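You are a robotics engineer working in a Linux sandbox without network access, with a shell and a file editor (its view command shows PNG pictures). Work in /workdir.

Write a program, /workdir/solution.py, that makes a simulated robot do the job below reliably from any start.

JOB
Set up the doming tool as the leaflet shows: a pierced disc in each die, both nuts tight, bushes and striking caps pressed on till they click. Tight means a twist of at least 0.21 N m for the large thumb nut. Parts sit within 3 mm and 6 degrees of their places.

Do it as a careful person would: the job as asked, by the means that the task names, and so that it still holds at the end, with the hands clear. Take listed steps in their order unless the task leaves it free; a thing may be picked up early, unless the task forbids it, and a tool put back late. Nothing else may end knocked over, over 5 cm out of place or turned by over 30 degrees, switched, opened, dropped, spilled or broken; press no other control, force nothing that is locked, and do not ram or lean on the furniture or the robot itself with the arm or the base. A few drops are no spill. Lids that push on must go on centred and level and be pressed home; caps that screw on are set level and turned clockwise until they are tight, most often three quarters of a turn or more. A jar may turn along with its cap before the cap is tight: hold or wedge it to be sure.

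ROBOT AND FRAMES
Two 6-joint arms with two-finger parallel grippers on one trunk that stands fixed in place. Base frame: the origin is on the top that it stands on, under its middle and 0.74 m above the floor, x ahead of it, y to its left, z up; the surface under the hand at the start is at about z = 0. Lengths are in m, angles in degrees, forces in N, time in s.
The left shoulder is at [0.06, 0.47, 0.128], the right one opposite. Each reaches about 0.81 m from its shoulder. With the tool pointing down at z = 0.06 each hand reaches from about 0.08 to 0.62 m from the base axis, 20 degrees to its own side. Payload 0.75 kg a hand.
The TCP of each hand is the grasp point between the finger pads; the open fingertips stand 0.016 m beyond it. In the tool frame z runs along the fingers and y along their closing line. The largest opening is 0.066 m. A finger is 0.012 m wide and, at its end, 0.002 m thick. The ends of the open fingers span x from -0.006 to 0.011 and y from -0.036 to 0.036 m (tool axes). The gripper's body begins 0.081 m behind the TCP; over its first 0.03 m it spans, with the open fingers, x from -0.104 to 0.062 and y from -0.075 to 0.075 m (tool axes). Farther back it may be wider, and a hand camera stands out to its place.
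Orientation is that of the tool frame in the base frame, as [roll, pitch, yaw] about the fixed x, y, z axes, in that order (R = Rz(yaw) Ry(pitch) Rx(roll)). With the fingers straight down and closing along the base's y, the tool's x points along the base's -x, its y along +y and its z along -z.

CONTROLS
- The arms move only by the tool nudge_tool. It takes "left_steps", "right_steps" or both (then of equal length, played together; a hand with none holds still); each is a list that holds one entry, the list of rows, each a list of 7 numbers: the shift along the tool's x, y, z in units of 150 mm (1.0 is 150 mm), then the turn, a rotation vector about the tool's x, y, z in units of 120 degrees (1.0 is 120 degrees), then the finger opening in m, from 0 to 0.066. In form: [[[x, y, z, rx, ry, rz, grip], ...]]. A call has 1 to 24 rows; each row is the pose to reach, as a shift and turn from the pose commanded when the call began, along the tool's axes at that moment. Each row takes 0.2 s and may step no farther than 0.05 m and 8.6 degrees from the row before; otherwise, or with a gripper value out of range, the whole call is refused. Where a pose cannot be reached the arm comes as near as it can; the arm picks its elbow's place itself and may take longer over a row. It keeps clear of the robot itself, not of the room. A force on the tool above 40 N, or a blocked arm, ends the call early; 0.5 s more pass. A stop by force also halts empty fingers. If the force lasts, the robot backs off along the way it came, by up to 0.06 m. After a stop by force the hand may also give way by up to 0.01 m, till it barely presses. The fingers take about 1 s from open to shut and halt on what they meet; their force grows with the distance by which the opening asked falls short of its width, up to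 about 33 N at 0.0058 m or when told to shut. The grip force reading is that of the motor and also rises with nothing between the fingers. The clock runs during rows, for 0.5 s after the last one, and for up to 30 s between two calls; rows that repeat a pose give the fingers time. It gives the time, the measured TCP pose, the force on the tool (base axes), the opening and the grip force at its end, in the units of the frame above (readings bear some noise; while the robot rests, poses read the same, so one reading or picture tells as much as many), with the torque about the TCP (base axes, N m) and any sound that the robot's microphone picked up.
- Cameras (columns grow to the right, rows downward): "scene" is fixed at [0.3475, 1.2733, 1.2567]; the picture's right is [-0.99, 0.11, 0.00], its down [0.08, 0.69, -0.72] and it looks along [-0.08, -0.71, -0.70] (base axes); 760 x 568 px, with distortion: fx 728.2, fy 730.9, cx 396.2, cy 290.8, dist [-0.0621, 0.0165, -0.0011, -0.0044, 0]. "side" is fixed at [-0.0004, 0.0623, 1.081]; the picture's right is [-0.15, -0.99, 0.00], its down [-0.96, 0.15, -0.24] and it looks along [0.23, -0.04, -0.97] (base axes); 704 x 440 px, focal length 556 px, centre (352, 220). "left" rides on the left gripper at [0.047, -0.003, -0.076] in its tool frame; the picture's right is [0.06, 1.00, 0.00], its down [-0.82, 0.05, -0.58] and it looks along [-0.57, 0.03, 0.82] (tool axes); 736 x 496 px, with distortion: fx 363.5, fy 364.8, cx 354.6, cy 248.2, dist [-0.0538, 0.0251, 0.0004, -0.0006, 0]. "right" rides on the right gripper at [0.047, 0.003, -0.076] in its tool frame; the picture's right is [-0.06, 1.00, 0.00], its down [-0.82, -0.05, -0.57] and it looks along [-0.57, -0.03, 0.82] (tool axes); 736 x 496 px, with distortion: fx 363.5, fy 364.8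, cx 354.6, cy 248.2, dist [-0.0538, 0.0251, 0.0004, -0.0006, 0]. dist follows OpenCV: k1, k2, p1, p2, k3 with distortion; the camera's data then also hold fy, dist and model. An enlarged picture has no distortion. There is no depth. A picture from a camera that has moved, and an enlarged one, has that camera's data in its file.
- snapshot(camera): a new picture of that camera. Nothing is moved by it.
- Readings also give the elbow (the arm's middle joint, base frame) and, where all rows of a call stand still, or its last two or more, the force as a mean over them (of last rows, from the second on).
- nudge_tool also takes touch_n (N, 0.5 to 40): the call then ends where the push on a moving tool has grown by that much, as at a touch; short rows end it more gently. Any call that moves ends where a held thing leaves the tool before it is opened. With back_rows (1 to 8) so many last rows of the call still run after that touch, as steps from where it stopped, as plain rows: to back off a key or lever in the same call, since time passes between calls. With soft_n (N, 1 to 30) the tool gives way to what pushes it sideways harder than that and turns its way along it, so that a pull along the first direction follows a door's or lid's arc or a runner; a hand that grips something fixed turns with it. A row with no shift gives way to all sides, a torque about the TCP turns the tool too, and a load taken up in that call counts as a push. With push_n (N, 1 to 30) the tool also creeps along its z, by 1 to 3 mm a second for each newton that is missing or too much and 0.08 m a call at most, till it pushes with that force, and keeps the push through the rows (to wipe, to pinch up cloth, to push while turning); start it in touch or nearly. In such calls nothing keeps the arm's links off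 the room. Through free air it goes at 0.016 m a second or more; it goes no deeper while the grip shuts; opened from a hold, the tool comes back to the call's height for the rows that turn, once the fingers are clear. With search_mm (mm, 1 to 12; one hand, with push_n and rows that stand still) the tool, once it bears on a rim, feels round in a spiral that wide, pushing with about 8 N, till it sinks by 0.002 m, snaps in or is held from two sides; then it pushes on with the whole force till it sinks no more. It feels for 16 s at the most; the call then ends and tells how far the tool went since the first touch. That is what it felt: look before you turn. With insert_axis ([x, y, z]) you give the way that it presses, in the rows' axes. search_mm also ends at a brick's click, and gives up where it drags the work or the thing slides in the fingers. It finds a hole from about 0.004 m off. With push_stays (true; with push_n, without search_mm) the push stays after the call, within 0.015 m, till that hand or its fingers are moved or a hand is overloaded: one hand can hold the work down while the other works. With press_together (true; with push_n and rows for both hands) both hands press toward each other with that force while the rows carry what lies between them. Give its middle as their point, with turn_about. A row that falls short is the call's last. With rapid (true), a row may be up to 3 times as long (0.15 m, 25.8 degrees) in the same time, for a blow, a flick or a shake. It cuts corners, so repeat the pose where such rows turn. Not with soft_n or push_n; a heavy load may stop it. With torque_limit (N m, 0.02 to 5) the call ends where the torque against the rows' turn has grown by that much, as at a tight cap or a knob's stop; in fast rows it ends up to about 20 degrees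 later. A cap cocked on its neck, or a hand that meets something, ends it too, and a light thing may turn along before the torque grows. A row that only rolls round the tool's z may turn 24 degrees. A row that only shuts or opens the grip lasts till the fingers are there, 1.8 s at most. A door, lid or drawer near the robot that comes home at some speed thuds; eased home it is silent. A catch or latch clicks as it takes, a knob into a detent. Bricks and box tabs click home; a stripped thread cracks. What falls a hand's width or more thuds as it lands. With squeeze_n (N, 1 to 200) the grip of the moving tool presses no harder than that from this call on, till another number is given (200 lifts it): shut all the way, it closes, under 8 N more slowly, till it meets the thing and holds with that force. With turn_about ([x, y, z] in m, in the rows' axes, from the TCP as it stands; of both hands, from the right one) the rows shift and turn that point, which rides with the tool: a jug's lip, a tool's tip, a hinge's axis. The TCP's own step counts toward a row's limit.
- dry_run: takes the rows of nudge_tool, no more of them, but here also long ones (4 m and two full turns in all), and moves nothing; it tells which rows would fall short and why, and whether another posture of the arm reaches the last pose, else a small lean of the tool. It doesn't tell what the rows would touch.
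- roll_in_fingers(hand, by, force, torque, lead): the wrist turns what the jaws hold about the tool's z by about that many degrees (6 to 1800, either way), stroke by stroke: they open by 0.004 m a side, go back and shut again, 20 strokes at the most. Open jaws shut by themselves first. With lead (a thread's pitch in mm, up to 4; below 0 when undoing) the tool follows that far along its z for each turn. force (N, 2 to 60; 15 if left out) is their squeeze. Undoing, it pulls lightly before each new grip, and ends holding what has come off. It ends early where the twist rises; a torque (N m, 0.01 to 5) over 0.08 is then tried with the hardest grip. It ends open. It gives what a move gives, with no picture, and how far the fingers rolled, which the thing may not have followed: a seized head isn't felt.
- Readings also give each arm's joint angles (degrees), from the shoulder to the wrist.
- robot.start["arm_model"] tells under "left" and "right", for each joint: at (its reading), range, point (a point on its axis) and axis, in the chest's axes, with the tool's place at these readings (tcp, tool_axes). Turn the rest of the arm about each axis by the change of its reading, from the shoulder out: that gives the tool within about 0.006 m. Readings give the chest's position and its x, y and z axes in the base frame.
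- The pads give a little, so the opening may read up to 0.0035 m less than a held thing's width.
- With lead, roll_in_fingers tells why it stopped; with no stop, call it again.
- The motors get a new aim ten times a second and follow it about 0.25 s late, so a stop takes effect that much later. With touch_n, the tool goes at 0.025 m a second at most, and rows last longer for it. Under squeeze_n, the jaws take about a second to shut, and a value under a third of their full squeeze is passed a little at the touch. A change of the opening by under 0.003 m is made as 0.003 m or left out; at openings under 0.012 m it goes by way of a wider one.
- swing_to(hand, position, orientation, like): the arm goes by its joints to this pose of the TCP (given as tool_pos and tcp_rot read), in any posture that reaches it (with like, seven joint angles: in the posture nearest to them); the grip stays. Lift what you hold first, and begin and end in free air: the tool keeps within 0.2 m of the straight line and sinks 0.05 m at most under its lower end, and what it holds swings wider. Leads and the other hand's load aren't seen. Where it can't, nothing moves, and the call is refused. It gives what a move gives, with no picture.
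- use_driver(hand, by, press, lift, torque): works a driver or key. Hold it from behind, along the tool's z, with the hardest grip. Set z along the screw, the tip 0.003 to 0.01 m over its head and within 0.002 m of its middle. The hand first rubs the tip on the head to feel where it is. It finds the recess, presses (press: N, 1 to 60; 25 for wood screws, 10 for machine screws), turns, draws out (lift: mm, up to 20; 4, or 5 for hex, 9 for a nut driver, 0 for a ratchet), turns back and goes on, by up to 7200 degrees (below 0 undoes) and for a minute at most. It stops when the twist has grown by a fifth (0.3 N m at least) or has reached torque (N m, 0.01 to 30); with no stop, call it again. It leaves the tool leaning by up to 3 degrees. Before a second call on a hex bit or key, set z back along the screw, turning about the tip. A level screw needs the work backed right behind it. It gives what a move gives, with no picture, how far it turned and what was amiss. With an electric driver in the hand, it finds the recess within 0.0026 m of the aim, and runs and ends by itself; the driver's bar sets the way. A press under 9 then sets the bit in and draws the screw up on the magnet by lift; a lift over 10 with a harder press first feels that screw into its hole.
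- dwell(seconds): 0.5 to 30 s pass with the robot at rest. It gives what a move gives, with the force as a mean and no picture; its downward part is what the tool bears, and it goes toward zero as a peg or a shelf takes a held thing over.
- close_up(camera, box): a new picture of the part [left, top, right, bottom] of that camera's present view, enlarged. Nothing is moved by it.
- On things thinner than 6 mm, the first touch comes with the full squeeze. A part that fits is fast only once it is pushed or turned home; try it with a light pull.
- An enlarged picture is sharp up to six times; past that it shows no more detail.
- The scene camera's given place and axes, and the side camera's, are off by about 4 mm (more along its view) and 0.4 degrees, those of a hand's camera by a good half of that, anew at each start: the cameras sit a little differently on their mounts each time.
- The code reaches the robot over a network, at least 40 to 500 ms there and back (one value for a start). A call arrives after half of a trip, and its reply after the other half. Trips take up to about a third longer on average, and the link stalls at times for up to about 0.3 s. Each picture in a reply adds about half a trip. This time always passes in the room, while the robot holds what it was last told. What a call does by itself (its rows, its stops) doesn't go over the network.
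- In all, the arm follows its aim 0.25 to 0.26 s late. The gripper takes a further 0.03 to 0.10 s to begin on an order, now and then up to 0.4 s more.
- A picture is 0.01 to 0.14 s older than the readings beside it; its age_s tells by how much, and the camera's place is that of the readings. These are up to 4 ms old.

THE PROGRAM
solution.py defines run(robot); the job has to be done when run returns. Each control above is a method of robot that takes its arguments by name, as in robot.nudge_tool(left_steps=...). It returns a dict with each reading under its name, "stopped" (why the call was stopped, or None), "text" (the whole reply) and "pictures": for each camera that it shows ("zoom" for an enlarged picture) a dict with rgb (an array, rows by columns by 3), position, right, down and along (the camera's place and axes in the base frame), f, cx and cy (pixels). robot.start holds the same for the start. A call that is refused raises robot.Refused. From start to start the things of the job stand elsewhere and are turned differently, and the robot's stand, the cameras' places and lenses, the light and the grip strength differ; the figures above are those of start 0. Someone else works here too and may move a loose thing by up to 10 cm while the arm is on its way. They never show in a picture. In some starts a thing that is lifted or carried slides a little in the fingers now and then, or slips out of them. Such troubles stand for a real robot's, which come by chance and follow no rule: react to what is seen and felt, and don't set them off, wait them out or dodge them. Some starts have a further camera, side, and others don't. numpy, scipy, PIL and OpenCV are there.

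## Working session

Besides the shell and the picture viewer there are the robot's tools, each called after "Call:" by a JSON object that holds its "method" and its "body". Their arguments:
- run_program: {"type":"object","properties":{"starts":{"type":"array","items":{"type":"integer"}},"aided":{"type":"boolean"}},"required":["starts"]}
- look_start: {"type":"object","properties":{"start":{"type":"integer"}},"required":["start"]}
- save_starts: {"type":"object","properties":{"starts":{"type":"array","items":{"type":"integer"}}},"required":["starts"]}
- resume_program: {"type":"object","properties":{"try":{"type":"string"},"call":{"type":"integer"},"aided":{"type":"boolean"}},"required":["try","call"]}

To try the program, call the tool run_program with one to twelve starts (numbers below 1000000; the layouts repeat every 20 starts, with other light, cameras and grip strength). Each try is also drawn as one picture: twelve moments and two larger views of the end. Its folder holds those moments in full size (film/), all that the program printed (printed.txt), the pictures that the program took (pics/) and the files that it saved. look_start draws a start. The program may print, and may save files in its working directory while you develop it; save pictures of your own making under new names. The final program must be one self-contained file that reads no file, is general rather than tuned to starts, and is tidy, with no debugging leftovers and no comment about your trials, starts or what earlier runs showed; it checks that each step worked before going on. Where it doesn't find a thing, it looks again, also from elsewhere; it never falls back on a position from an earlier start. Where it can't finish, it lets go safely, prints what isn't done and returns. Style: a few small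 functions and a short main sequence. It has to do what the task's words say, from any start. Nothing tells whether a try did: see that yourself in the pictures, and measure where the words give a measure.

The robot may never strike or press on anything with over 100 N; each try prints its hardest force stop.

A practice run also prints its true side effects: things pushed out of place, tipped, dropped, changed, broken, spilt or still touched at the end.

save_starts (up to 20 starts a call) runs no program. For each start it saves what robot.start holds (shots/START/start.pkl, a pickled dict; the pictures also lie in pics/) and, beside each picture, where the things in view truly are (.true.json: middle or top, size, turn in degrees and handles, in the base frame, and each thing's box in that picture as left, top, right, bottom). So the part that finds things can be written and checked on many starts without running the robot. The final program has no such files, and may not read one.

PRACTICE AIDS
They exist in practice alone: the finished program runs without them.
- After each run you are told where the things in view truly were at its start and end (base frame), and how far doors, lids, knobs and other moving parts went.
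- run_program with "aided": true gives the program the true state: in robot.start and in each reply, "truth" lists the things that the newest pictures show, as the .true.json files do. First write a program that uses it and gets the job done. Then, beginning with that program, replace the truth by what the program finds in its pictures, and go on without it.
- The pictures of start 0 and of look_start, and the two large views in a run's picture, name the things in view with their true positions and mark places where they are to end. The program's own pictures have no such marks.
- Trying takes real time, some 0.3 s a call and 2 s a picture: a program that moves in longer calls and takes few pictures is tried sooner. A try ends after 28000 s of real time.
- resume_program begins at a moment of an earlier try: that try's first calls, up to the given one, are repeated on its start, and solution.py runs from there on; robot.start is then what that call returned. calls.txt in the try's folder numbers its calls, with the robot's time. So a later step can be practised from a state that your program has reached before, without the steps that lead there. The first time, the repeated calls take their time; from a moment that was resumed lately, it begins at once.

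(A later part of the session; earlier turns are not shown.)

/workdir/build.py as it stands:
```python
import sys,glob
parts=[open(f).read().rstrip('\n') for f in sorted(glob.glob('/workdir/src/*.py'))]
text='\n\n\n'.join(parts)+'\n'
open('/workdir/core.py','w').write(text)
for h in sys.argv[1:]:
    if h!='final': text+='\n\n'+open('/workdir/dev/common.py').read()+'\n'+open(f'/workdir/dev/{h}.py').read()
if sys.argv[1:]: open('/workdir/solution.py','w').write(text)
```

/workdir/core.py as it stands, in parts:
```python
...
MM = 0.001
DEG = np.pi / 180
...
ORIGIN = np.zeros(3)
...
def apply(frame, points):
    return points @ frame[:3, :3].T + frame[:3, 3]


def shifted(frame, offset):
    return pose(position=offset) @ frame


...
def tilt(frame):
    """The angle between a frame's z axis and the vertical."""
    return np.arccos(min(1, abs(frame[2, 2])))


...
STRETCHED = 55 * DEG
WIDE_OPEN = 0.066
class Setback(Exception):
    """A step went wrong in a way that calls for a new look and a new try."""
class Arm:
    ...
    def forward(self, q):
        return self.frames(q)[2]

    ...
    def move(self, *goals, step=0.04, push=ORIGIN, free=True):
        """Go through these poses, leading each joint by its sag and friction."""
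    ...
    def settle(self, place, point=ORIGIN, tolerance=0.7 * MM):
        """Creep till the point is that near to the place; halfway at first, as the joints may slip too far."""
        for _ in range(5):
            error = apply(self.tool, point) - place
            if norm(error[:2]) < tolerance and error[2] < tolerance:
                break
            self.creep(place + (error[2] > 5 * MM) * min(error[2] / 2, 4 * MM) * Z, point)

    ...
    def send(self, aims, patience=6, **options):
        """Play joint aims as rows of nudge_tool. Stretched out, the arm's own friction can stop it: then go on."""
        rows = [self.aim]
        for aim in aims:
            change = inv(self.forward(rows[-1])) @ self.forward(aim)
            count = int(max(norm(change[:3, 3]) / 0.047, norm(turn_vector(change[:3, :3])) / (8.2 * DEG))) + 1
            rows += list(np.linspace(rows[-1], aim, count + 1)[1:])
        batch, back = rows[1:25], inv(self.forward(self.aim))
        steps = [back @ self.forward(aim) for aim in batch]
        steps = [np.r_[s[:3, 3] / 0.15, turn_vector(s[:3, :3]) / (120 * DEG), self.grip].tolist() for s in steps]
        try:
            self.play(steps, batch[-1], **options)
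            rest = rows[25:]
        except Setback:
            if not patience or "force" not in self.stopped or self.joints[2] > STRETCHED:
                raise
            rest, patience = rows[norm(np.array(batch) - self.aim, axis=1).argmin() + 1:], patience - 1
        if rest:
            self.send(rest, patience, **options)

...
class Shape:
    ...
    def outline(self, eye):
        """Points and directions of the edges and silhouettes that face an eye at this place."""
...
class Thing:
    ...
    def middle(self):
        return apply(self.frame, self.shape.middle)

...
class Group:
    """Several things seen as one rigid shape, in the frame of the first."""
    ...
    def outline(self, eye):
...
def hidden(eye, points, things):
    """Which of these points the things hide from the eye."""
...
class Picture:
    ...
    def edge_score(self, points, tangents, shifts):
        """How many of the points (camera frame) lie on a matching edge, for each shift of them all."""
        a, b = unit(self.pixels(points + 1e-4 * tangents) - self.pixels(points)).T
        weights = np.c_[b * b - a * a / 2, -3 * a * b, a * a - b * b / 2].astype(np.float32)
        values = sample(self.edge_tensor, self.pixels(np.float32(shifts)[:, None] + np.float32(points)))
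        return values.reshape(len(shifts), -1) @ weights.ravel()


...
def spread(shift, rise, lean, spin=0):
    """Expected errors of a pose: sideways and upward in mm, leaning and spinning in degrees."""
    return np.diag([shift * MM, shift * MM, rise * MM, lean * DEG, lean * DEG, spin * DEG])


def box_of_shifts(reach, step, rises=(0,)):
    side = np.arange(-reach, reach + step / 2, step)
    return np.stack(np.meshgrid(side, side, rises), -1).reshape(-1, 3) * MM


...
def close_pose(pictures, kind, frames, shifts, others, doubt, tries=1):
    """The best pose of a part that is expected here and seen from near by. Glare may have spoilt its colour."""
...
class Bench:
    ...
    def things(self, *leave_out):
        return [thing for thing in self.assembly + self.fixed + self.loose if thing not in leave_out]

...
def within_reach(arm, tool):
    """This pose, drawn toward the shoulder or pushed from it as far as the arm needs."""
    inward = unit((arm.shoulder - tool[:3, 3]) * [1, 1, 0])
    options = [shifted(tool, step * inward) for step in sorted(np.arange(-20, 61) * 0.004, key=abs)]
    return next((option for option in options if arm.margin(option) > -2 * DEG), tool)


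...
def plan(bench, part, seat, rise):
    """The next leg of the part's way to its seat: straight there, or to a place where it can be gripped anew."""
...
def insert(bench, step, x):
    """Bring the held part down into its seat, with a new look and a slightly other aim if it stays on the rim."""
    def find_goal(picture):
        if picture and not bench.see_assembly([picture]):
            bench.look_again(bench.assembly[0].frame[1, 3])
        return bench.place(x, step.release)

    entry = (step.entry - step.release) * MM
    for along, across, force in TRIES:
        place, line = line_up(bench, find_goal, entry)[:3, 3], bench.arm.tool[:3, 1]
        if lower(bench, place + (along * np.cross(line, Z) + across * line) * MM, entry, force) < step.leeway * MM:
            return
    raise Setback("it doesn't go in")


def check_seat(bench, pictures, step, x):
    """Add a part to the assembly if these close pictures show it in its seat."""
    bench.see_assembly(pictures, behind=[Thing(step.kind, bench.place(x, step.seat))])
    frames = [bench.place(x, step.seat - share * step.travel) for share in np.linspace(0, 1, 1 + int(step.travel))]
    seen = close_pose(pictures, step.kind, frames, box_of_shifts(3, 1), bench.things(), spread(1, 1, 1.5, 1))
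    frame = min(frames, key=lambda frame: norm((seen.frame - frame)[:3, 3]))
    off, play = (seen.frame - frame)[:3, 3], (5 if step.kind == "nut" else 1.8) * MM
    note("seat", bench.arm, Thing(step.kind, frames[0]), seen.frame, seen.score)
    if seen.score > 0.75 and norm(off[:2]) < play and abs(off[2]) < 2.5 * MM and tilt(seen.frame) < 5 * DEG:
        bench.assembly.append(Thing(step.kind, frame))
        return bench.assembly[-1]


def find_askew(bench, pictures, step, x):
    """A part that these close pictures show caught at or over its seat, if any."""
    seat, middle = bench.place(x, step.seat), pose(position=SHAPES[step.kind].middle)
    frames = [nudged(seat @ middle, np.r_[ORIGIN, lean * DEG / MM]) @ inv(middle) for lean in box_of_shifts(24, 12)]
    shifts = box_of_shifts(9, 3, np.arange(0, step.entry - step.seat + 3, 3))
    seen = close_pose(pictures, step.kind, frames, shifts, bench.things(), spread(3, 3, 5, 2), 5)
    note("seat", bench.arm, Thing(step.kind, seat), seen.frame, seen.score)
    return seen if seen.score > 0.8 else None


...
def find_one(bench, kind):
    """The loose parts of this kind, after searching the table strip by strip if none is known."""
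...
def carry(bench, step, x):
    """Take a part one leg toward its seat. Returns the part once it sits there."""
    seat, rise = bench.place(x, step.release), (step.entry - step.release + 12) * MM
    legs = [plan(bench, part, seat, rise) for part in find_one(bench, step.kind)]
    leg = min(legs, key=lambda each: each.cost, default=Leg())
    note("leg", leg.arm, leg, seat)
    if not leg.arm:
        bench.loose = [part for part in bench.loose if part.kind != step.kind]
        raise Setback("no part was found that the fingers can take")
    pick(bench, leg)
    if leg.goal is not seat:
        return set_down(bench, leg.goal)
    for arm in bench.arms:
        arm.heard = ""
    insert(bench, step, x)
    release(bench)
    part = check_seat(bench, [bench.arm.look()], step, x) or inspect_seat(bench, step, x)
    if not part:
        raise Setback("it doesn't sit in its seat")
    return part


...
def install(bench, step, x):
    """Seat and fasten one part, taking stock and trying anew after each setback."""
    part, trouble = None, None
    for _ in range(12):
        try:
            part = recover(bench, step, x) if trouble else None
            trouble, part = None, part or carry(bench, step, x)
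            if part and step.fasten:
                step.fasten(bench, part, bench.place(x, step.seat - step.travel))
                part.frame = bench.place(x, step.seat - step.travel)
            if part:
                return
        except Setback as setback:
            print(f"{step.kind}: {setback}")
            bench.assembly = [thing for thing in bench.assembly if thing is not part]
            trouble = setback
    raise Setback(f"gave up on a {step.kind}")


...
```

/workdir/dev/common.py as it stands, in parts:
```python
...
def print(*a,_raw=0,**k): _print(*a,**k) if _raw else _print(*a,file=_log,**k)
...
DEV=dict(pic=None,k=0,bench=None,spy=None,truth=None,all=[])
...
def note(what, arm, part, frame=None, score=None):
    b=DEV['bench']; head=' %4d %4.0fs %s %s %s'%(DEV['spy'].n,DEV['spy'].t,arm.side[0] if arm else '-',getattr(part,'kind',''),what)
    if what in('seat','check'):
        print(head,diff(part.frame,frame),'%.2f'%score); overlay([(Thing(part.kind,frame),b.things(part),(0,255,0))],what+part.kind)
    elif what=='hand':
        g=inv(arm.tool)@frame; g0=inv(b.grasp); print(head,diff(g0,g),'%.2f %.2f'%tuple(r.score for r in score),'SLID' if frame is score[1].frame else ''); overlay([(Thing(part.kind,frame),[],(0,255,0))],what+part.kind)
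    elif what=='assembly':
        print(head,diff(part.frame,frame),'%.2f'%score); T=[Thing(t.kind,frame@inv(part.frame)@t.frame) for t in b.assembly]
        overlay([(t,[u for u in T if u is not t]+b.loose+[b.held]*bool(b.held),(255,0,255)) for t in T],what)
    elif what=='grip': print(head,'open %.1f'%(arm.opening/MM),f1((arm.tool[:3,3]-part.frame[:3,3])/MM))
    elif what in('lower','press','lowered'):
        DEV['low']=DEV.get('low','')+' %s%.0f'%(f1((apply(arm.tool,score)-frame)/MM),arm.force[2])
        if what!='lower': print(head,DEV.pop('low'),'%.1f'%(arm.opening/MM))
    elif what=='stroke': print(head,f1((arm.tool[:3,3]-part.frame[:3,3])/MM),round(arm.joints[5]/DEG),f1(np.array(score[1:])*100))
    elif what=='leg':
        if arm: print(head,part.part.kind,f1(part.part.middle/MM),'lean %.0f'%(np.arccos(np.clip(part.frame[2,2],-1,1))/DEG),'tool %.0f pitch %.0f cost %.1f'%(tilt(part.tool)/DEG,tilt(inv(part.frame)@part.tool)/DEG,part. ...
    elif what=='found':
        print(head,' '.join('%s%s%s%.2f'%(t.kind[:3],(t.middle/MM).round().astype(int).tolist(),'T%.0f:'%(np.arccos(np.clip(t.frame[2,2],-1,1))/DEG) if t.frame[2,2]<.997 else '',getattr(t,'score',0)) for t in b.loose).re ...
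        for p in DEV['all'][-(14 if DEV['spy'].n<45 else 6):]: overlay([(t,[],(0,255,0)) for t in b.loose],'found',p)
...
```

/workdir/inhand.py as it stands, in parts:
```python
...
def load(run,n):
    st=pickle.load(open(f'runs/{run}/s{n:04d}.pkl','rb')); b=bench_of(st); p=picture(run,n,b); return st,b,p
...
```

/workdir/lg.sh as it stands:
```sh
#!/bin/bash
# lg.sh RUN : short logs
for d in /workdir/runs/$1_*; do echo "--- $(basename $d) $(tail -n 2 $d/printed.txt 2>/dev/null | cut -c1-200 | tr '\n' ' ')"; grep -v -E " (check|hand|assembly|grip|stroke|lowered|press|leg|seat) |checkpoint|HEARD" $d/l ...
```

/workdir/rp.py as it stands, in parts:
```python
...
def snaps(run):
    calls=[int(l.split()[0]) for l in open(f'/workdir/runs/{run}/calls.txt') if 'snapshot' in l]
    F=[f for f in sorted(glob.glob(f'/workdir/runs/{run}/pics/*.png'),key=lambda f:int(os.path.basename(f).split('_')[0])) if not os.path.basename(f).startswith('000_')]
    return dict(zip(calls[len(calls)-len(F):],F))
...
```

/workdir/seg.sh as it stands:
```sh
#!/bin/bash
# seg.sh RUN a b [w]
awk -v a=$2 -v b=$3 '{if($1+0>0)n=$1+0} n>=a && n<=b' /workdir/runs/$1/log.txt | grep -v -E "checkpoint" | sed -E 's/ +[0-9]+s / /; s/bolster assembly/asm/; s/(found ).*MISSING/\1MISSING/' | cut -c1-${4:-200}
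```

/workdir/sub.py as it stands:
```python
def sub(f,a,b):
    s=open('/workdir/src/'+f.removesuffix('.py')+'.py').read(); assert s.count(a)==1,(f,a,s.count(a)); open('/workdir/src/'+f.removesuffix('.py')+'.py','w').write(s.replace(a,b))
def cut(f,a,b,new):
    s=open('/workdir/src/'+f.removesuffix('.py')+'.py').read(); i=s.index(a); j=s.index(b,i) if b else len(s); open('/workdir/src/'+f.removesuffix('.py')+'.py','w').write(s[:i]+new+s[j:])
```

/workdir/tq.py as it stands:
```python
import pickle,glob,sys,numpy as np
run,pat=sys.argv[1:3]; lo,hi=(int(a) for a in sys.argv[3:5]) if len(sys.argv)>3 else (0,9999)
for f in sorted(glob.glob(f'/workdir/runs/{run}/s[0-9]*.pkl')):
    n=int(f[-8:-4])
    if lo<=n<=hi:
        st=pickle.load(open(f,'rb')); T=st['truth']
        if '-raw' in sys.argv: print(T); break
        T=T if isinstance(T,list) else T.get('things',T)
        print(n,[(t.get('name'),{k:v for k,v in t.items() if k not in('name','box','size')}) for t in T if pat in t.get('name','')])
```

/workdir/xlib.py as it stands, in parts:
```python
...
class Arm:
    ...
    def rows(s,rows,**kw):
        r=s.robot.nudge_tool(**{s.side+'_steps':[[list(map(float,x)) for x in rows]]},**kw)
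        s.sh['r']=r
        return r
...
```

```bash
cd /workdir && python3 - <<'EOF'
from sub import *
sub('20_arm','''        batch, back = rows[1:25], inv(self.forward(self.aim))
''','''        batch, back, before = rows[1:25], inv(self.forward(self.aim)), self.tool
''')
sub('20_arm','''            if not patience or "force" not in self.stopped or self.joints[2] > STRETCHED:
                raise
            rest, patience = rows[norm(np.array(batch) - self.aim, axis=1).argmin() + 1:], patience - 1
''','''            patience -= 1 if norm((self.tool - before)[:3, 3]) > 3 * MM else 3
            if patience < 0 or "force" not in self.stopped or self.joints[2] > STRETCHED:
                raise
            rest = rows[norm(np.array(batch) - self.aim, axis=1).argmin() + 1:]
''')
sub('80_handle','''entry, force) < step.leeway * MM:
            return
''','''entry, force) < step.leeway * MM:
            if not entry:
                bench.arm.settle(place, inv(bench.grasp)[:3, 3], 1.2 * MM)
            return
''')
sub('80_handle','''def check_seat(bench''','''def is_there(bench, pictures, part):
    """Whether the pictures bear out a part at its seat, and don't show the edges that it would hide."""
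    frame, bare, count = bench.assembly[0].frame, 0, 40
    for picture in pictures:
        points, tangents = picture.outline(Group(bench.assembly), frame, bench.loose)
        covered, seen = hidden(picture.camera[:3, 3], apply(frame, points), [part]), inv(picture.camera) @ frame
        if covered.any() and part.kind != "disc":
            bare += picture.edge_score(apply(seen, points[covered]), tangents[covered] @ seen[:3, :3].T, [ORIGIN])[0]
            count += covered.sum()
    note("bare", bench.arm, None, None, bare / count)
    return part.score > 0.7 and bare < 0.45 * count


def check_seat(bench''')
sub('80_handle','''    if seen.score > 0.75 and norm(off[:2]) < play and abs(off[2]) < 2.5 * MM and tilt(seen.frame) < 5 * DEG:
''','''    if is_there(bench, pictures, seen) and norm(off[:2]) < play and abs(off[2]) < 2.5 * MM and tilt(seen.frame) < 5 * DEG:
''')
sub('80_handle','''    seen = close_pose(pictures, step.kind, frames, shifts, bench.things(), spread(3, 3, 5, 2), 5)
''','''    rivals = (close_pose(pictures, step.kind, frames, shifts, bench.things(), spread(3, 3, 5, 2), 5),
              close_pose(pictures, step.kind, [seat], box_of_shifts(4, 1), bench.things(), spread(1, 1, 1.5, 1)))
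    seen = max(rivals, key=lambda rival: rival.score)
''')
sub('80_handle','''    return seen if seen.score > 0.8 else None''','''    return seen if is_there(bench, pictures, seen) else None''')
sub('90_main','''    legs = [plan(bench, part, seat, rise) for part in find_one(bench, step.kind)]
''','''    parts = find_one(bench, step.kind)
    in_the_way = [part for part in parts if norm(part.middle[:2] - seat[:2, 3]) < 2 * part.shape.radius]
    legs = [plan(bench, part, seat, rise) for part in in_the_way or parts]
''')
EOF
python3 - <<'EOF'
s=open('/workdir/dev/common.py').read()
s=s.replace("    elif what=='grip':","    elif what=='bare': print(head,'%.2f'%score)\n    elif what=='grip':")
open('/workdir/dev/common.py','w').write(s)
EOF
sed -i 's/(check|hand|/(bare|check|hand|/' lg.sh
cat > dev/e51.py <<'EOF'
_pick=pick
RATE=dict(die=.6,punch=.6,plate=.5,bush=.3,cap=.3,sleeve=.25,nut=.25,washer=.2,disc=.2)
def pick(bench,leg):
    _pick(bench,leg); arm=bench.arm
    rng=np.random.default_rng([DEV['seed'],DEV['done']])
    if DEV.get('dropped')!=DEV['done'] and rng.random()<RATE[leg.part.kind]:
        DEV['dropped']=DEV['done']; h=rng.choice([0,0.03,0.05,0.06])
        arm.move(within_reach(arm,shifted(arm.tool,h*Z)))
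        arm.grip=min(WIDE_OPEN,arm.opening+0.008); arm.move(within_reach(arm,shifted(arm.tool,0.03*Z)))
        arm.stopped='left the tool'; print('DROP',DEV['spy'].n,leg.part.kind,h)
        raise Setback('dev drop')
_run=run
def run(robot):
    DEV['limit']=1800; DEV['seed']=json.load(open('/workdir/dev/resume.json')).get('seed') or int(abs(robot.start['left_tool_pos'][0]*1e4)+abs(robot.start['right_tool_pos'][1]*1e7))
    if robot.start.get('t',0)>0: DEV['seed']=-1; RATE.update({k:0 for k in RATE}); DEV['seed']=0
    _run(robot)
EOF
python3 - <<'EOF'
s=open('/workdir/dev/common.py').read()
s=s.replace("            trouble = setback","XX")
open('/workdir/dev/common.py','w').write(s)
EOF
python3 build.py e51
```

```text
(no output)
```

Call:
{"method": "run_program", "body": {"starts": [60,61,64,67,74,76], "aided": true}}

```text
start 60: the program ran to its end; ended at 1345 s after 823 calls; force stops 0; side effects: none; picture: runs/046_start60/film.png
truly, at the start (base frame, m): die bolster middle [0.328, -0.014, 0.046], turned -89.0 degrees; guide plate middle [0.333, -0.365, 0.026], turned -5.0 degrees; cup die middle [0.43, 0.332, 0.024], turned -90.0 degrees; pierced disc middle [0.35, 0.355, 0.024], turned -90.0 degrees; post sleeve middle [0.355, 0.178, 0.03], turned 39.0 degrees; thick washer middle [0.285, 0.365, 0.021], turned -90.0 degrees; doming punch middle [0.409, -0.11, 0.018], turned 175.0 degrees; cup die middle [0.43, 0.228, 0.024], turned -90.0 degrees; pierced disc middle [0.35, 0.28, 0.024], turned -90.0 degrees; post sleeve middle [0.257, 0.184, 0.03], turned 41.0 degrees; thick washer middle [0.285, 0.25, 0.021], turned -90.0 degrees; doming punch middle [0.429, -0.288, 0.044], turned -95.0 degrees; large thumb nut middle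 [0.243, 0.325, 0.017], turned -90.0 degrees; guide bush middle [0.334, -0.2, 0.02], turned -140.0 degrees; striking cap middle [0.234, -0.18, 0.019], turned 144.0 degrees; large thumb nut middle [0.404, 0.151, 0.008], turned 11.0 degrees
truly, at the end (base frame, m): die bolster middle [0.328, -0.014, 0.046], turned -89.0 degrees; guide plate middle [0.328, -0.013, 0.065], turned 91.0 degrees; cup die middle [0.329, -0.05, 0.033], turned -121.0 degrees; pierced disc middle [0.329, -0.049, 0.046], turned -117.0 degrees; post sleeve middle [0.33, -0.111, 0.039], turned 52.0 degrees; thick washer middle [0.33, -0.111, 0.072], turned 41.0 degrees; doming punch middle [0.329, -0.049, 0.082], turned 100.0 degrees; cup die middle [0.328, 0.023, 0.033], turned -102.0 degrees; pierced disc middle [0.329, 0.023, 0.046], turned -117.0 degrees; post sleeve middle [0.327, 0.084, 0.039], turned 39.0 degrees; doming punch middle [0.328, 0.023, 0.082], turned -64.0 degrees; large thumb nut middle [0.327, 0.084, 0.081], turned 154.0 degrees; guide bush middle [0.328, 0.023, 0.071], turned -110.0 degrees; striking cap middle [0.329, -0.049, 0.12], turned 174.0 degrees; large thumb nut middle [0.33, -0.112, 0.081], turned 54.0 degrees; guide bush middle [0.329, -0.049, 0.071], turned -65.0 degrees

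start 61: the program ran to its end; ended at 1617 s after 965 calls; force stops 0; side effects: none; picture: runs/046_start61/film.png
truly, at the start (base frame, m): die bolster middle [0.322, -0.09, 0.046], turned -94.0 degrees; guide plate middle [0.345, -0.455, 0.026], turned 0.0 degrees; cup die middle [0.43, 0.232, 0.024], turned -90.0 degrees; pierced disc middle [0.35, 0.255, 0.024], turned -90.0 degrees; post sleeve middle [0.193, 0.031, 0.011], turned -179.0 degrees; thick washer middle [0.285, 0.265, 0.021], turned -90.0 degrees; doming punch middle [0.433, -0.285, 0.044], turned -90.0 degrees; cup die middle [0.415, 0.08, 0.024], turned 81.0 degrees; pierced disc middle [0.35, 0.18, 0.024], turned -90.0 degrees; post sleeve middle [0.232, 0.273, 0.03], turned 19.0 degrees; thick washer middle [0.285, 0.15, 0.021], turned -90.0 degrees; doming punch middle [0.433, -0.37, 0.044], turned -90.0 degrees; large thumb nut middle [0.243, 0.225, 0.017], turned -90.0 degrees; guide bush middle [0.314, -0.251, 0.02], turned 0.0 degrees; striking cap middle [0.219, -0.251, 0.016], turned -40.0 degrees; large thumb nut middle [0.236, 0.181, 0.017], turned -173.0 degrees
truly, at the end (base frame, m): die bolster middle [0.322, -0.09, 0.046], turned -94.0 degrees; guide plate middle [0.322, -0.09, 0.065], turned 86.0 degrees; cup die middle [0.32, -0.125, 0.033], turned -92.0 degrees; pierced disc middle [0.32, -0.125, 0.046], turned 56.0 degrees; post sleeve middle [0.316, -0.188, 0.039], turned 80.0 degrees; thick washer middle [0.328, 0.007, 0.072], turned -112.0 degrees; doming punch middle [0.324, -0.055, 0.082], turned -96.0 degrees; cup die middle [0.325, -0.054, 0.033], turned 63.0 degrees; pierced disc middle [0.325, -0.055, 0.046], turned -109.0 degrees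; post sleeve middle [0.328, 0.008, 0.039], turned -9.0 degrees; thick washer middle [0.315, -0.188, 0.072], turned -137.0 degrees; doming punch middle [0.32, -0.127, 0.082], turned -92.0 degrees; large thumb nut middle [0.315, -0.188, 0.081], turned -172.0 degrees; guide bush middle [0.319, -0.126, 0.071], turned -18.0 degrees; striking cap middle [0.32, -0.127, 0.118], turned -118.0 degrees; large thumb nut middle [0.329, 0.008, 0.081], turned 138.0 degrees

start 64: the program ran to its end; ended at 1747 s after 1031 calls; force stops 13, the hardest at 40 N; side effects: none; picture: runs/046_start64/film.png
truly, at the start (base frame, m): die bolster middle [0.282, -0.135, 0.046], turned -166.0 degrees; guide plate middle [0.345, -0.505, 0.026], turned 0.0 degrees; cup die middle [0.434, 0.207, 0.024], turned 88.0 degrees; pierced disc middle [0.349, 0.204, 0.024], turned -93.0 degrees; post sleeve middle [0.356, 0.043, 0.03], turned -161.0 degrees; thick washer middle [0.285, 0.218, 0.021], turned -93.0 degrees; doming punch middle [0.44, -0.242, 0.018], turned -1.0 degrees; cup die middle [0.422, 0.073, 0.024], turned -93.0 degrees; pierced disc middle [0.345, 0.129, 0.024], turned -93.0 degrees; post sleeve middle [0.22, 0.115, 0.03], turned -104.0 degrees; thick washer middle [0.278, 0.103, 0.021], turned -93.0 degrees; doming punch middle [0.408, -0.385, 0.044], turned 174.0 degrees; large thumb nut middle [0.271, 0.171, 0.017], turned 80.0 degrees; guide bush middle [0.327, -0.314, 0.02], turned -144.0 degrees; striking cap middle [0.26, -0.335, 0.019], turned -90.0 degrees; large thumb nut middle [0.224, 0.041, 0.017], turned -23.0 degrees
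truly, at the end (base frame, m): die bolster middle [0.282, -0.135, 0.046], turned -166.0 degrees; guide plate middle [0.281, -0.135, 0.065], turned 14.0 degrees; cup die middle [0.246, -0.143, 0.033], turned 105.0 degrees; pierced disc middle [0.317, -0.127, 0.046], turned 72.0 degrees; post sleeve middle [0.378, -0.112, 0.039], turned 169.0 degrees; thick washer middle [0.187, -0.158, 0.072], turned 102.0 degrees; doming punch middle [0.246, -0.144, 0.082], turned -45.0 degrees; cup die middle [0.317, -0.126, 0.033], turned -95.0 degrees; pierced disc middle [0.246, -0.143, 0.046], turned -111.0 degrees; post sleeve middle [0.186, -0.159, 0.039], turned -105.0 degrees; thick washer middle [0.377, -0.111, 0.072], turned 93.0 degrees; doming punch middle [0.316, -0.126, 0.082], turned -126.0 degrees; large thumb nut middle [0.187, -0.158, 0.081], turned -145.0 degrees; guide bush middle [0.316, -0.127, 0.071], turned -115.0 degrees; striking cap middle [0.316, -0.126, 0.118], turned -63.0 degrees; large thumb nut middle [0.377, -0.112, 0.081], turned -178.0 degrees

start 67: the program ran to its end; ended at 2038 s after 1067 calls; force stops 8, the hardest at 40 N; side effects: none; picture: runs/046_start67/film.png
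truly, at the start (base frame, m): die bolster middle [0.288, -0.039, 0.046], turned -91.0 degrees; guide plate middle [0.345, -0.405, 0.026], turned 0.0 degrees; cup die middle [0.423, 0.322, 0.024], turned -141.0 degrees; pierced disc middle [0.35, 0.305, 0.024], turned -90.0 degrees; post sleeve middle [0.224, 0.223, 0.03], turned -153.0 degrees; thick washer middle [0.285, 0.315, 0.021], turned -90.0 degrees; doming punch middle [0.425, -0.134, 0.018], turned 3.0 degrees; cup die middle [0.435, 0.143, 0.024], turned 56.0 degrees; pierced disc middle [0.35, 0.23, 0.024], turned -90.0 degrees; post sleeve middle [0.298, 0.099, 0.02], turned -36.0 degrees; thick washer middle [0.285, 0.2, 0.021], turned -90.0 degrees; doming punch middle [0.433, -0.32, 0.044], turned -90.0 degrees; large thumb nut middle [0.243, 0.275, 0.017], turned -90.0 degrees; guide bush middle [0.348, -0.217, 0.02], turned 77.0 degrees; striking cap middle [0.263, -0.205, 0.019], turned 167.0 degrees; large thumb nut middle [0.228, 0.327, 0.017], turned 58.0 degrees
truly, at the end (base frame, m): die bolster middle [0.287, -0.039, 0.046], turned -91.0 degrees; guide plate middle [0.287, -0.039, 0.065], turned 89.0 degrees; cup die middle [0.286, -0.076, 0.033], turned -159.0 degrees; pierced disc middle [0.286, -0.076, 0.046], turned -120.0 degrees; post sleeve middle [0.289, 0.059, 0.039], turned -154.0 degrees; thick washer middle [0.29, 0.059, 0.072], turned -115.0 degrees; doming punch middle [0.286, -0.075, 0.082], turned -44.0 degrees; cup die middle [0.288, -0.004, 0.033], turned 57.0 degrees; pierced disc middle [0.289, -0.003, 0.046], turned -107.0 degrees; post sleeve middle [0.285, -0.137, 0.039], turned -168.0 degrees; thick washer middle [0.286, -0.136, 0.072], turned -77.0 degrees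; doming punch middle [0.288, -0.003, 0.082], turned -91.0 degrees; large thumb nut middle [0.29, 0.059, 0.081], turned 168.0 degrees; guide bush middle [0.286, -0.075, 0.071], turned 88.0 degrees; striking cap middle [0.288, -0.003, 0.118], turned 166.0 degrees; large thumb nut middle [0.285, -0.137, 0.081], turned 38.0 degrees

start 74: the program ran to its end; ended at 1888 s after 1018 calls; force stops 1, the hardest at 40 N; side effects: none; picture: runs/046_start74/film.png
truly, at the start (base frame, m): die bolster middle [0.231, 0.006, 0.046], turned 3.0 degrees; guide plate middle [0.276, -0.4, 0.026], turned -4.0 degrees; cup die middle [0.368, 0.234, 0.024], turned 166.0 degrees; pierced disc middle [0.3, 0.305, 0.024], turned -90.0 degrees; post sleeve middle [0.36, 0.174, 0.03], turned 80.0 degrees; thick washer middle [0.235, 0.315, 0.021], turned -90.0 degrees; doming punch middle [0.383, -0.147, 0.018], turned -5.0 degrees; cup die middle [0.366, 0.104, 0.021], turned -107.0 degrees; pierced disc middle [0.3, 0.23, 0.024], turned -90.0 degrees; post sleeve middle [0.248, 0.25, 0.03], turned -103.0 degrees; thick washer middle [0.235, 0.2, 0.021], turned -90.0 degrees; doming punch middle [0.369, -0.321, 0.044], turned -94.0 degrees; large thumb nut middle [0.208, 0.125, 0.017], turned 84.0 degrees; guide bush middle [0.287, -0.231, 0.02], turned -94.0 degrees; striking cap middle [0.201, -0.196, 0.019], turned 63.0 degrees; large thumb nut middle [0.27, 0.148, 0.017], turned -45.0 degrees
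truly, at the end (base frame, m): die bolster middle [0.231, 0.006, 0.046], turned 3.0 degrees; guide plate middle [0.231, 0.006, 0.065], turned 3.0 degrees; cup die middle [0.267, 0.008, 0.033], turned -177.0 degrees; pierced disc middle [0.195, 0.005, 0.046], turned -145.0 degrees; post sleeve middle [0.132, 0.001, 0.039], turned 107.0 degrees; thick washer middle [0.133, 0.001, 0.072], turned -76.0 degrees; doming punch middle [0.195, 0.004, 0.082], turned 141.0 degrees; cup die middle [0.195, 0.005, 0.033], turned -34.0 degrees; pierced disc middle [0.267, 0.008, 0.046], turned -86.0 degrees; post sleeve middle [0.329, 0.012, 0.039], turned -97.0 degrees; thick washer middle [0.328, 0.012, 0.072], turned -86.0 degrees; doming punch middle [0.267, 0.008, 0.082], turned -59.0 degrees; large thumb nut middle [0.133, 0.001, 0.081], turned 128.0 degrees; guide bush middle [0.195, 0.004, 0.071], turned -91.0 degrees; striking cap middle [0.195, 0.004, 0.118], turned 67.0 degrees; large thumb nut middle [0.328, 0.012, 0.081], turned -139.0 degrees

start 76: the program ran to its end; ended at 3500 s after 1804 calls; force stops 0; side effects: post nut is still touched; picture: runs/046_start76/film.png
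truly, at the start (base frame, m): die bolster middle [0.325, -0.077, 0.046], turned -17.0 degrees; guide plate middle [0.326, -0.455, 0.026], turned -7.0 degrees; cup die middle [0.43, 0.205, 0.024], turned -22.0 degrees; pierced disc middle [0.35, 0.255, 0.024], turned -90.0 degrees; post sleeve middle [0.225, 0.181, 0.03], turned -159.0 degrees; thick washer middle [0.285, 0.265, 0.021], turned -90.0 degrees; doming punch middle [0.435, -0.203, 0.018], turned -5.0 degrees; cup die middle [0.402, 0.091, 0.024], turned -42.0 degrees; pierced disc middle [0.35, 0.18, 0.024], turned -90.0 degrees; post sleeve middle [0.247, 0.085, 0.03], turned -7.0 degrees; thick washer middle [0.285, 0.15, 0.021], turned -90.0 degrees; doming punch middle [0.423, -0.381, 0.044], turned -97.0 degrees; large thumb nut middle [0.437, 0.28, 0.017], turned -180.0 degrees; guide bush middle [0.346, -0.286, 0.02], turned -97.0 degrees; striking cap middle [0.29, -0.248, 0.019], turned -83.0 degrees; large thumb nut middle [0.326, 0.06, 0.009], turned -91.0 degrees
truly, at the end (base frame, m): die bolster middle [0.325, -0.077, 0.046], turned -17.0 degrees; guide plate middle [0.325, -0.078, 0.065], turned -17.0 degrees; cup die middle [0.359, -0.088, 0.033], turned -24.0 degrees; pierced disc middle [0.359, -0.088, 0.046], turned -94.0 degrees; post sleeve middle [0.232, -0.048, 0.039], turned -100.0 degrees; thick washer middle [0.232, -0.048, 0.072], turned -170.0 degrees; doming punch middle [0.435, -0.203, 0.018], turned -5.0 degrees; cup die middle [0.29, -0.066, 0.033], turned -30.0 degrees; pierced disc middle [0.29, -0.066, 0.046], turned -109.0 degrees; post sleeve middle [0.419, -0.106, 0.039], turned -46.0 degrees; thick washer middle [0.419, -0.107, 0.072], turned -166.0 degrees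; doming punch middle [0.423, -0.381, 0.044], turned -97.0 degrees; large thumb nut middle [0.232, -0.048, 0.081], turned 75.0 degrees; guide bush middle [0.346, -0.286, 0.02], turned -97.0 degrees; striking cap middle [0.29, -0.248, 0.019], turned -83.0 degrees; large thumb nut middle [0.28, -0.56, 0.216], turned 111.0 degrees
```

```bash
cd /workdir && ./lg.sh 046 120 | grep -v -E "dev drop|found$" | awk '/MISSING/{m++; next} {if(m)print "   ("m" searches)"; m=0; print}' | sed -E 's/nudge_tool stopped in //; s/the force on the tool passed its limit/force/' | cut -c1-110
```

```text
--- 046_start60 
DROP 45 die 0.0
DROP 99 die 0.06
DONE
snaps 4 lowerings 18 stagings 0 slid 4
--- 046_start61 
   (1 searches)
DROP 68 die 0.06
DROP 174 sleeve 0.05
DROP 235 sleeve 0.03
DROP 546 nut 0.0
DROP 820 punch 0.0
DONE
snaps 4 lowerings 21 stagings 3 slid 2
--- 046_start64 
   STOP 46 row 4 (right hand): force  [0.4188, 0.0639, 0.0572] [5
   STOP 48 row 4 (right hand): force  [0.416, 0.0603, 0.0544] [-1
   STOP 50 row 3 (right hand): force  [0.4165, 0.0616, 0.0445] [-
   STOP 52 row 4 (right hand): force  [0.4171, 0.0625, 0.0527] [-
   STOP 54 row 3 (right hand): force  [0.4173, 0.0617, 0.041] [-5
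   STOP 56 row 3 (right hand): force  [0.417, 0.061, 0.0384] [-2.
die: stopped in row 3 (right hand): force at 40 N (the readings are from after the stop
   STOP 58 row 3 (right hand): force  [0.4105, 0.0517, 0.0387] [2
   STOP 60 row 3 (right hand): force  [0.4074, 0.0473, 0.0392] [-
   STOP 62 row 3 (right hand): force  [0.4082, 0.0485, 0.0417] [0
   STOP 64 row 3 (right hand): force  [0.4078, 0.0477, 0.0438] [0
die: stopped in row 3 (right hand): force at 40 N (the readings are from after the stop
   STOP 66 row 4 (right hand): force  [0.3991, 0.0352, 0.0595] [3
   STOP 68 row 3 (right hand): force  [0.3991, 0.0342, 0.0682] [1
   STOP 70 row 4 (right hand): force  [0.3995, 0.0344, 0.0732] [-
   STOP 137 row 5 (left hand): the held thing left the tool; the comman [0.4353, 0.1996, 0.0689] [
die: stopped in row 5 (left hand): the held thing left the tool; the commanded pose is now the measured one
DROP 198 disc 0.05
DROP 331 plate 0.0
DROP 415 washer 0.05
DROP 768 bush 0.05
DROP 859 punch 0.05
cap: it isn't where it should be
DONE
snaps 4 lowerings 19 stagings 2 slid 3
--- 046_start67 
DROP 46 die 0.06
DROP 100 die 0.05
   STOP 260 row 5 (right hand): the held thing left the tool; the comma [0.3504, -0.4055, 0.0646] 
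plate: stopped in row 5 (right hand): the held thing left the tool; the commanded pose is now the measured one
DROP 294 plate 0.0
DROP 673 bush 0.05
   STOP 825 row 4 (left hand): force a [0.4231, -0.1151, 0.0731] 
   STOP 827 row 5 (left hand): force a [0.4212, -0.1147, 0.0779] 
   STOP 829 row 5 (left hand): force a [0.4222, -0.1113, 0.0823] 
   STOP 831 row 4 (left hand): force a [0.43, -0.114, 0.0893] [1.
   STOP 833 row 4 (left hand): force a [0.4261, -0.1141, 0.087] [
   STOP 835 row 5 (left hand): force a [0.4203, -0.1115, 0.0821] 
   STOP 837 row 5 (left hand): force a [0.4231, -0.1128, 0.0939] 
punch: stopped in row 5 (left hand): force at 40 N (the readings are from after the sto
   STOP 839 row 6 (left hand): force a [0.3992, -0.1089, 0.1226] 
punch: it isn't where it should be
DROP 981 cap 0.0
cap: it isn't where it should be
DONE
snaps 4 lowerings 23 stagings 2 slid 3
--- 046_start74 
DROP 46 die 0.05
DROP 101 die 0.03
DROP 154 disc 0.05
DROP 289 plate 0.05
DROP 517 nut 0.06
DROP 678 bush 0.03
DROP 750 bush 0.06
DROP 817 punch 0.06
DROP 877 punch 0.03
   STOP 915 row 6 (left hand): force a [0.3569, -0.1346, 0.0996] 
DONE
snaps 4 lowerings 19 stagings 0 slid 1
--- 046_start76 
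DROP 162 sleeve 0.03
sleeve: it isn't where it should be
DROP 260 plate 0.03
DROP 345 washer 0.03
DROP 522 nut 0.06
nut: it doesn't get tight
nut: it isn't where it should be
nut: it doesn't get tight
nut: it doesn't get tight
nut: it doesn't get tight
nut: it doesn't get tight
GAVE UP dev call limit
snaps 0 lowerings 11 stagings 0 slid 1
```

```bash
cd /workdir && ./seg.sh 046_start76 515 760 130 | grep -v -E "asm|bare"; python3 tq.py 046_start76 nut 545 640 | cut -c1-240 | head -8
```

```text
  515 r nut check [-0.2 -0.8 2.3][1.9 0.2 0.1] 1.00
  519 r nut grip open 28.3 [-0.8 -0.2 17.3]
   HEARD 522 thud
DROP 522 nut 0.06
nut: dev drop
  549 r nut seat [3.5 1.6 -7.6][1.4 1.0 0.0] 0.33
  549 r nut seat [3.6 1.4 3.1][12.1 -0.6 0.1] 0.34
  549 r  found bus[333,-370,19]1.30 bus[343,-286,20]1.30 cap[286,-248,17]T5:1.36 cap[252,-350,16]1.27 pun[431,-199,17]T91:1.42 pun
  549 r  leg nut [356.6 40.1 4.9] lean 2 tool 8 pitch 10 cost 2.9 
  553 r nut check [0.1 -0.1 2.3][2.6 2.6 0.1] 0.97
  560 r nut grip open 28.3 [-2.8 2.3 20.3]
  564 r nut hand [-0.2 -0.2 0.4][-0.1 0.6 0.0] 0.61 0.81 
  566 r nut hand [0.1 -0.2 0.4][-0.1 0.4 0.0] 0.70 0.75 
  572 r  lowered  [-0.1 -0.3 12.4]2 [0.1 -0.4 9.8]3 [0.1 -0.1 6.8]3 [0.2 -0.0 3.8]4 [-0.1 -0.6 -0.5]3 28.3
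  576 r nut seat [0.4 -0.8 -7.4][-0.5 -1.4 0.0] 0.90
  580 r nut check [0.3 0.1 -5.8][-0.1 0.3 0.0] 1.17
  586 r nut stroke [-0.1 -2.0 19.0] 140 []
  590 r nut check [-0.0 -0.6 -0.3][-0.1 0.4 -0.0] 1.11
  596 r nut stroke [-0.3 -0.7 18.7] 140 []
  600 r nut check [0.1 0.5 -0.3][0.1 0.2 -0.0] 1.13
  607 r nut stroke [-0.1 -0.5 18.7] 140 []
  611 r nut check [-0.2 -0.3 -0.3][0.0 0.2 0.0] 1.14
  617 r nut stroke [-0.7 -0.2 19.0] 140 []
  621 r nut check [-0.6 0.2 0.1][0.0 0.2 0.0] 1.14
  628 r nut stroke [-0.1 -0.7 18.9] 140 []
  632 r nut check [-0.2 -0.2 0.0][0.1 0.3 0.0] 1.13
  640 r nut check [-0.3 0.3 -0.0][0.0 0.1 -0.0] 1.11
  649 r nut stroke [-0.1 0.4 18.8] 140 []
  653 r nut check [0.3 -0.6 0.3][-0.2 -0.0 0.0] 1.06
  660 r nut stroke [-0.8 -0.5 18.8] 140 []
  664 r nut check [-0.4 0.7 -0.0][0.1 0.1 -0.0] 1.14
  670 r nut stroke [-1.1 0.2 19.0] 140 []
  674 r nut check [-1.0 -0.3 -0.1][-0.0 0.2 -0.0] 1.11
  680 r nut stroke [-0.7 -1.0 18.6] 140 []
  684 r nut check [-0.2 -1.0 0.3][-0.0 0.3 -0.0] 1.13
  691 r nut stroke [-0.2 -0.8 18.7] 140 []
  695 r nut check [0.1 -0.1 -0.2][0.0 0.1 -0.0] 1.12
  704 r nut stroke [-1.0 0.1 19.0] 140 []
  708 r nut check [-0.7 -0.8 0.2][-0.0 0.1 -0.0] 1.14
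  715 r nut stroke [-0.7 -1.6 18.8] 140 []
  719 r nut check [0.0 -0.3 -0.2][0.0 0.2 -0.0] 1.15
  728 r nut stroke [-0.7 -0.2 19.0] 140 []
  732 r nut check [-0.6 0.6 0.2][0.1 0.2 -0.0] 1.15
  738 r nut stroke [-0.5 0.1 19.1] 140 []
  742 r nut check [-0.3 0.7 -0.0][-0.0 0.3 -0.0] 1.13
  749 r nut stroke [-0.1 0.3 18.9] 140 []
  753 r nut check [-0.2 0.8 0.2][0.1 0.1 0.0] 1.16
  760 r nut stroke [-0.6 -0.0 18.6] 140 []
546 [('large thumb nut', {'centre': [0.232, -0.048, 0.081], 'yaw': 76.0, 'tilt': 0, 'foot_top_z': [0.074, 0.089]}), ('large thumb nut', {'centre': [0.361, 0.039, 0.008], 'yaw': -167.0, 'tilt': 180, 'foot_top_z': [0.0, 0.015]})]
549 [('large thumb nut', {'centre': [0.232, -0.048, 0.081], 'yaw': 76.0, 'tilt': 0, 'foot_top_z': [0.074, 0.089]}), ('large thumb nut', {'centre': [0.361, 0.039, 0.008], 'yaw': -167.0, 'tilt': 180, 'foot_top_z': [0.0, 0.015]})]
553 [('large thumb nut', {'centre': [0.232, -0.048, 0.081], 'yaw': 76.0, 'tilt': 0, 'foot_top_z': [0.074, 0.089]}), ('large thumb nut', {'centre': [0.361, 0.039, 0.008], 'yaw': -167.0, 'tilt': 180, 'foot_top_z': [0.0, 0.015]})]
564 [('large thumb nut', {'centre': [0.232, -0.048, 0.081], 'yaw': 76.0, 'tilt': 0, 'foot_top_z': [0.074, 0.089]}), ('large thumb nut', {'centre': [0.418, -0.104, 0.117], 'yaw': 101.0, 'tilt': 179, 'foot_top_z': [0.109, 0.125]})]
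566 [('large thumb nut', {'centre': [0.232, -0.048, 0.081], 'yaw': 76.0, 'tilt': 0, 'foot_top_z': [0.074, 0.089]}), ('large thumb nut', {'centre': [0.418, -0.105, 0.108], 'yaw': 101.0, 'tilt': 178, 'foot_top_z': [0.1, 0.116]})]
576 [('large thumb nut', {'centre': [0.232, -0.048, 0.081], 'yaw': 76.0, 'tilt': 0, 'foot_top_z': [0.074, 0.089]}), ('large thumb nut', {'centre': [0.419, -0.107, 0.082], 'yaw': 102.0, 'tilt': 180, 'foot_top_z': [0.074, 0.089]})]
580 [('large thumb nut', {'centre': [0.232, -0.048, 0.081], 'yaw': 76.0, 'tilt': 0, 'foot_top_z': [0.074, 0.089]}), ('large thumb nut', {'centre': [0.419, -0.107, 0.082], 'yaw': 102.0, 'tilt': 180, 'foot_top_z': [0.074, 0.089]})]
590 [('large thumb nut', {'centre': [0.232, -0.048, 0.081], 'yaw': 76.0, 'tilt': 0, 'foot_top_z': [0.074, 0.089]}), ('large thumb nut', {'centre': [0.419, -0.107, 0.082], 'yaw': 179.0, 'tilt': 180, 'foot_top_z': [0.074, 0.089]})]
```

```bash
cd /workdir && ./seg.sh 046_start76 395 440 110 | grep -E "nut (check|hand|seat)" | head -6; cat > t22.py <<'EOF'
from rp import *
import sys
run='046_start76'; S=snaps(run); O=[]
for n in map(int,sys.argv[1:]):
    o=cv2.imread(S[n])[60:300,200:520]; o=(255*(o/255.)**.75).astype(np.uint8); o=cv2.resize(o,None,fx=2,fy=2,interpolation=cv2.INTER_CUBIC); cv2.putText(o,str(n),(5,20),0,.7,(0,255,255),2); O.append(o)
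cv2.imwrite('v/a.png',np.vstack([np.hstack(O[i:i+3]) for i in range(0,len(O),3)]))
EOF
A=$(./seg.sh 046_start76 395 440 110 | grep -E "nut (check|hand|seat)" | awk '{print $1}' | sed -n '1p;2p;4p' | tr '\n' ' '); python3 t22.py $A 553 564 576
```

```text
  399 l nut check [0.2 -0.8 0.8][-0.2 0.1 0.1] 1.02
  407 l nut hand [-3.0 -0.6 3.1][-0.4 -2.7 -0.0] 0.53 0.69 SLID
  409 l nut hand [0.2 -0.1 -0.2][-0.0 0.1 -0.0] 0.73 0.86 
  420 l nut seat [-0.3 -0.1 -1.4][-0.6 1.1 -0.0] 1.08
  424 l nut check [-0.0 -0.5 2.4][-0.0 -0.3 0.0] 1.02
  436 l nut check [0.3 -0.3 -0.9][0.1 -0.3 -0.0] 1.06
```

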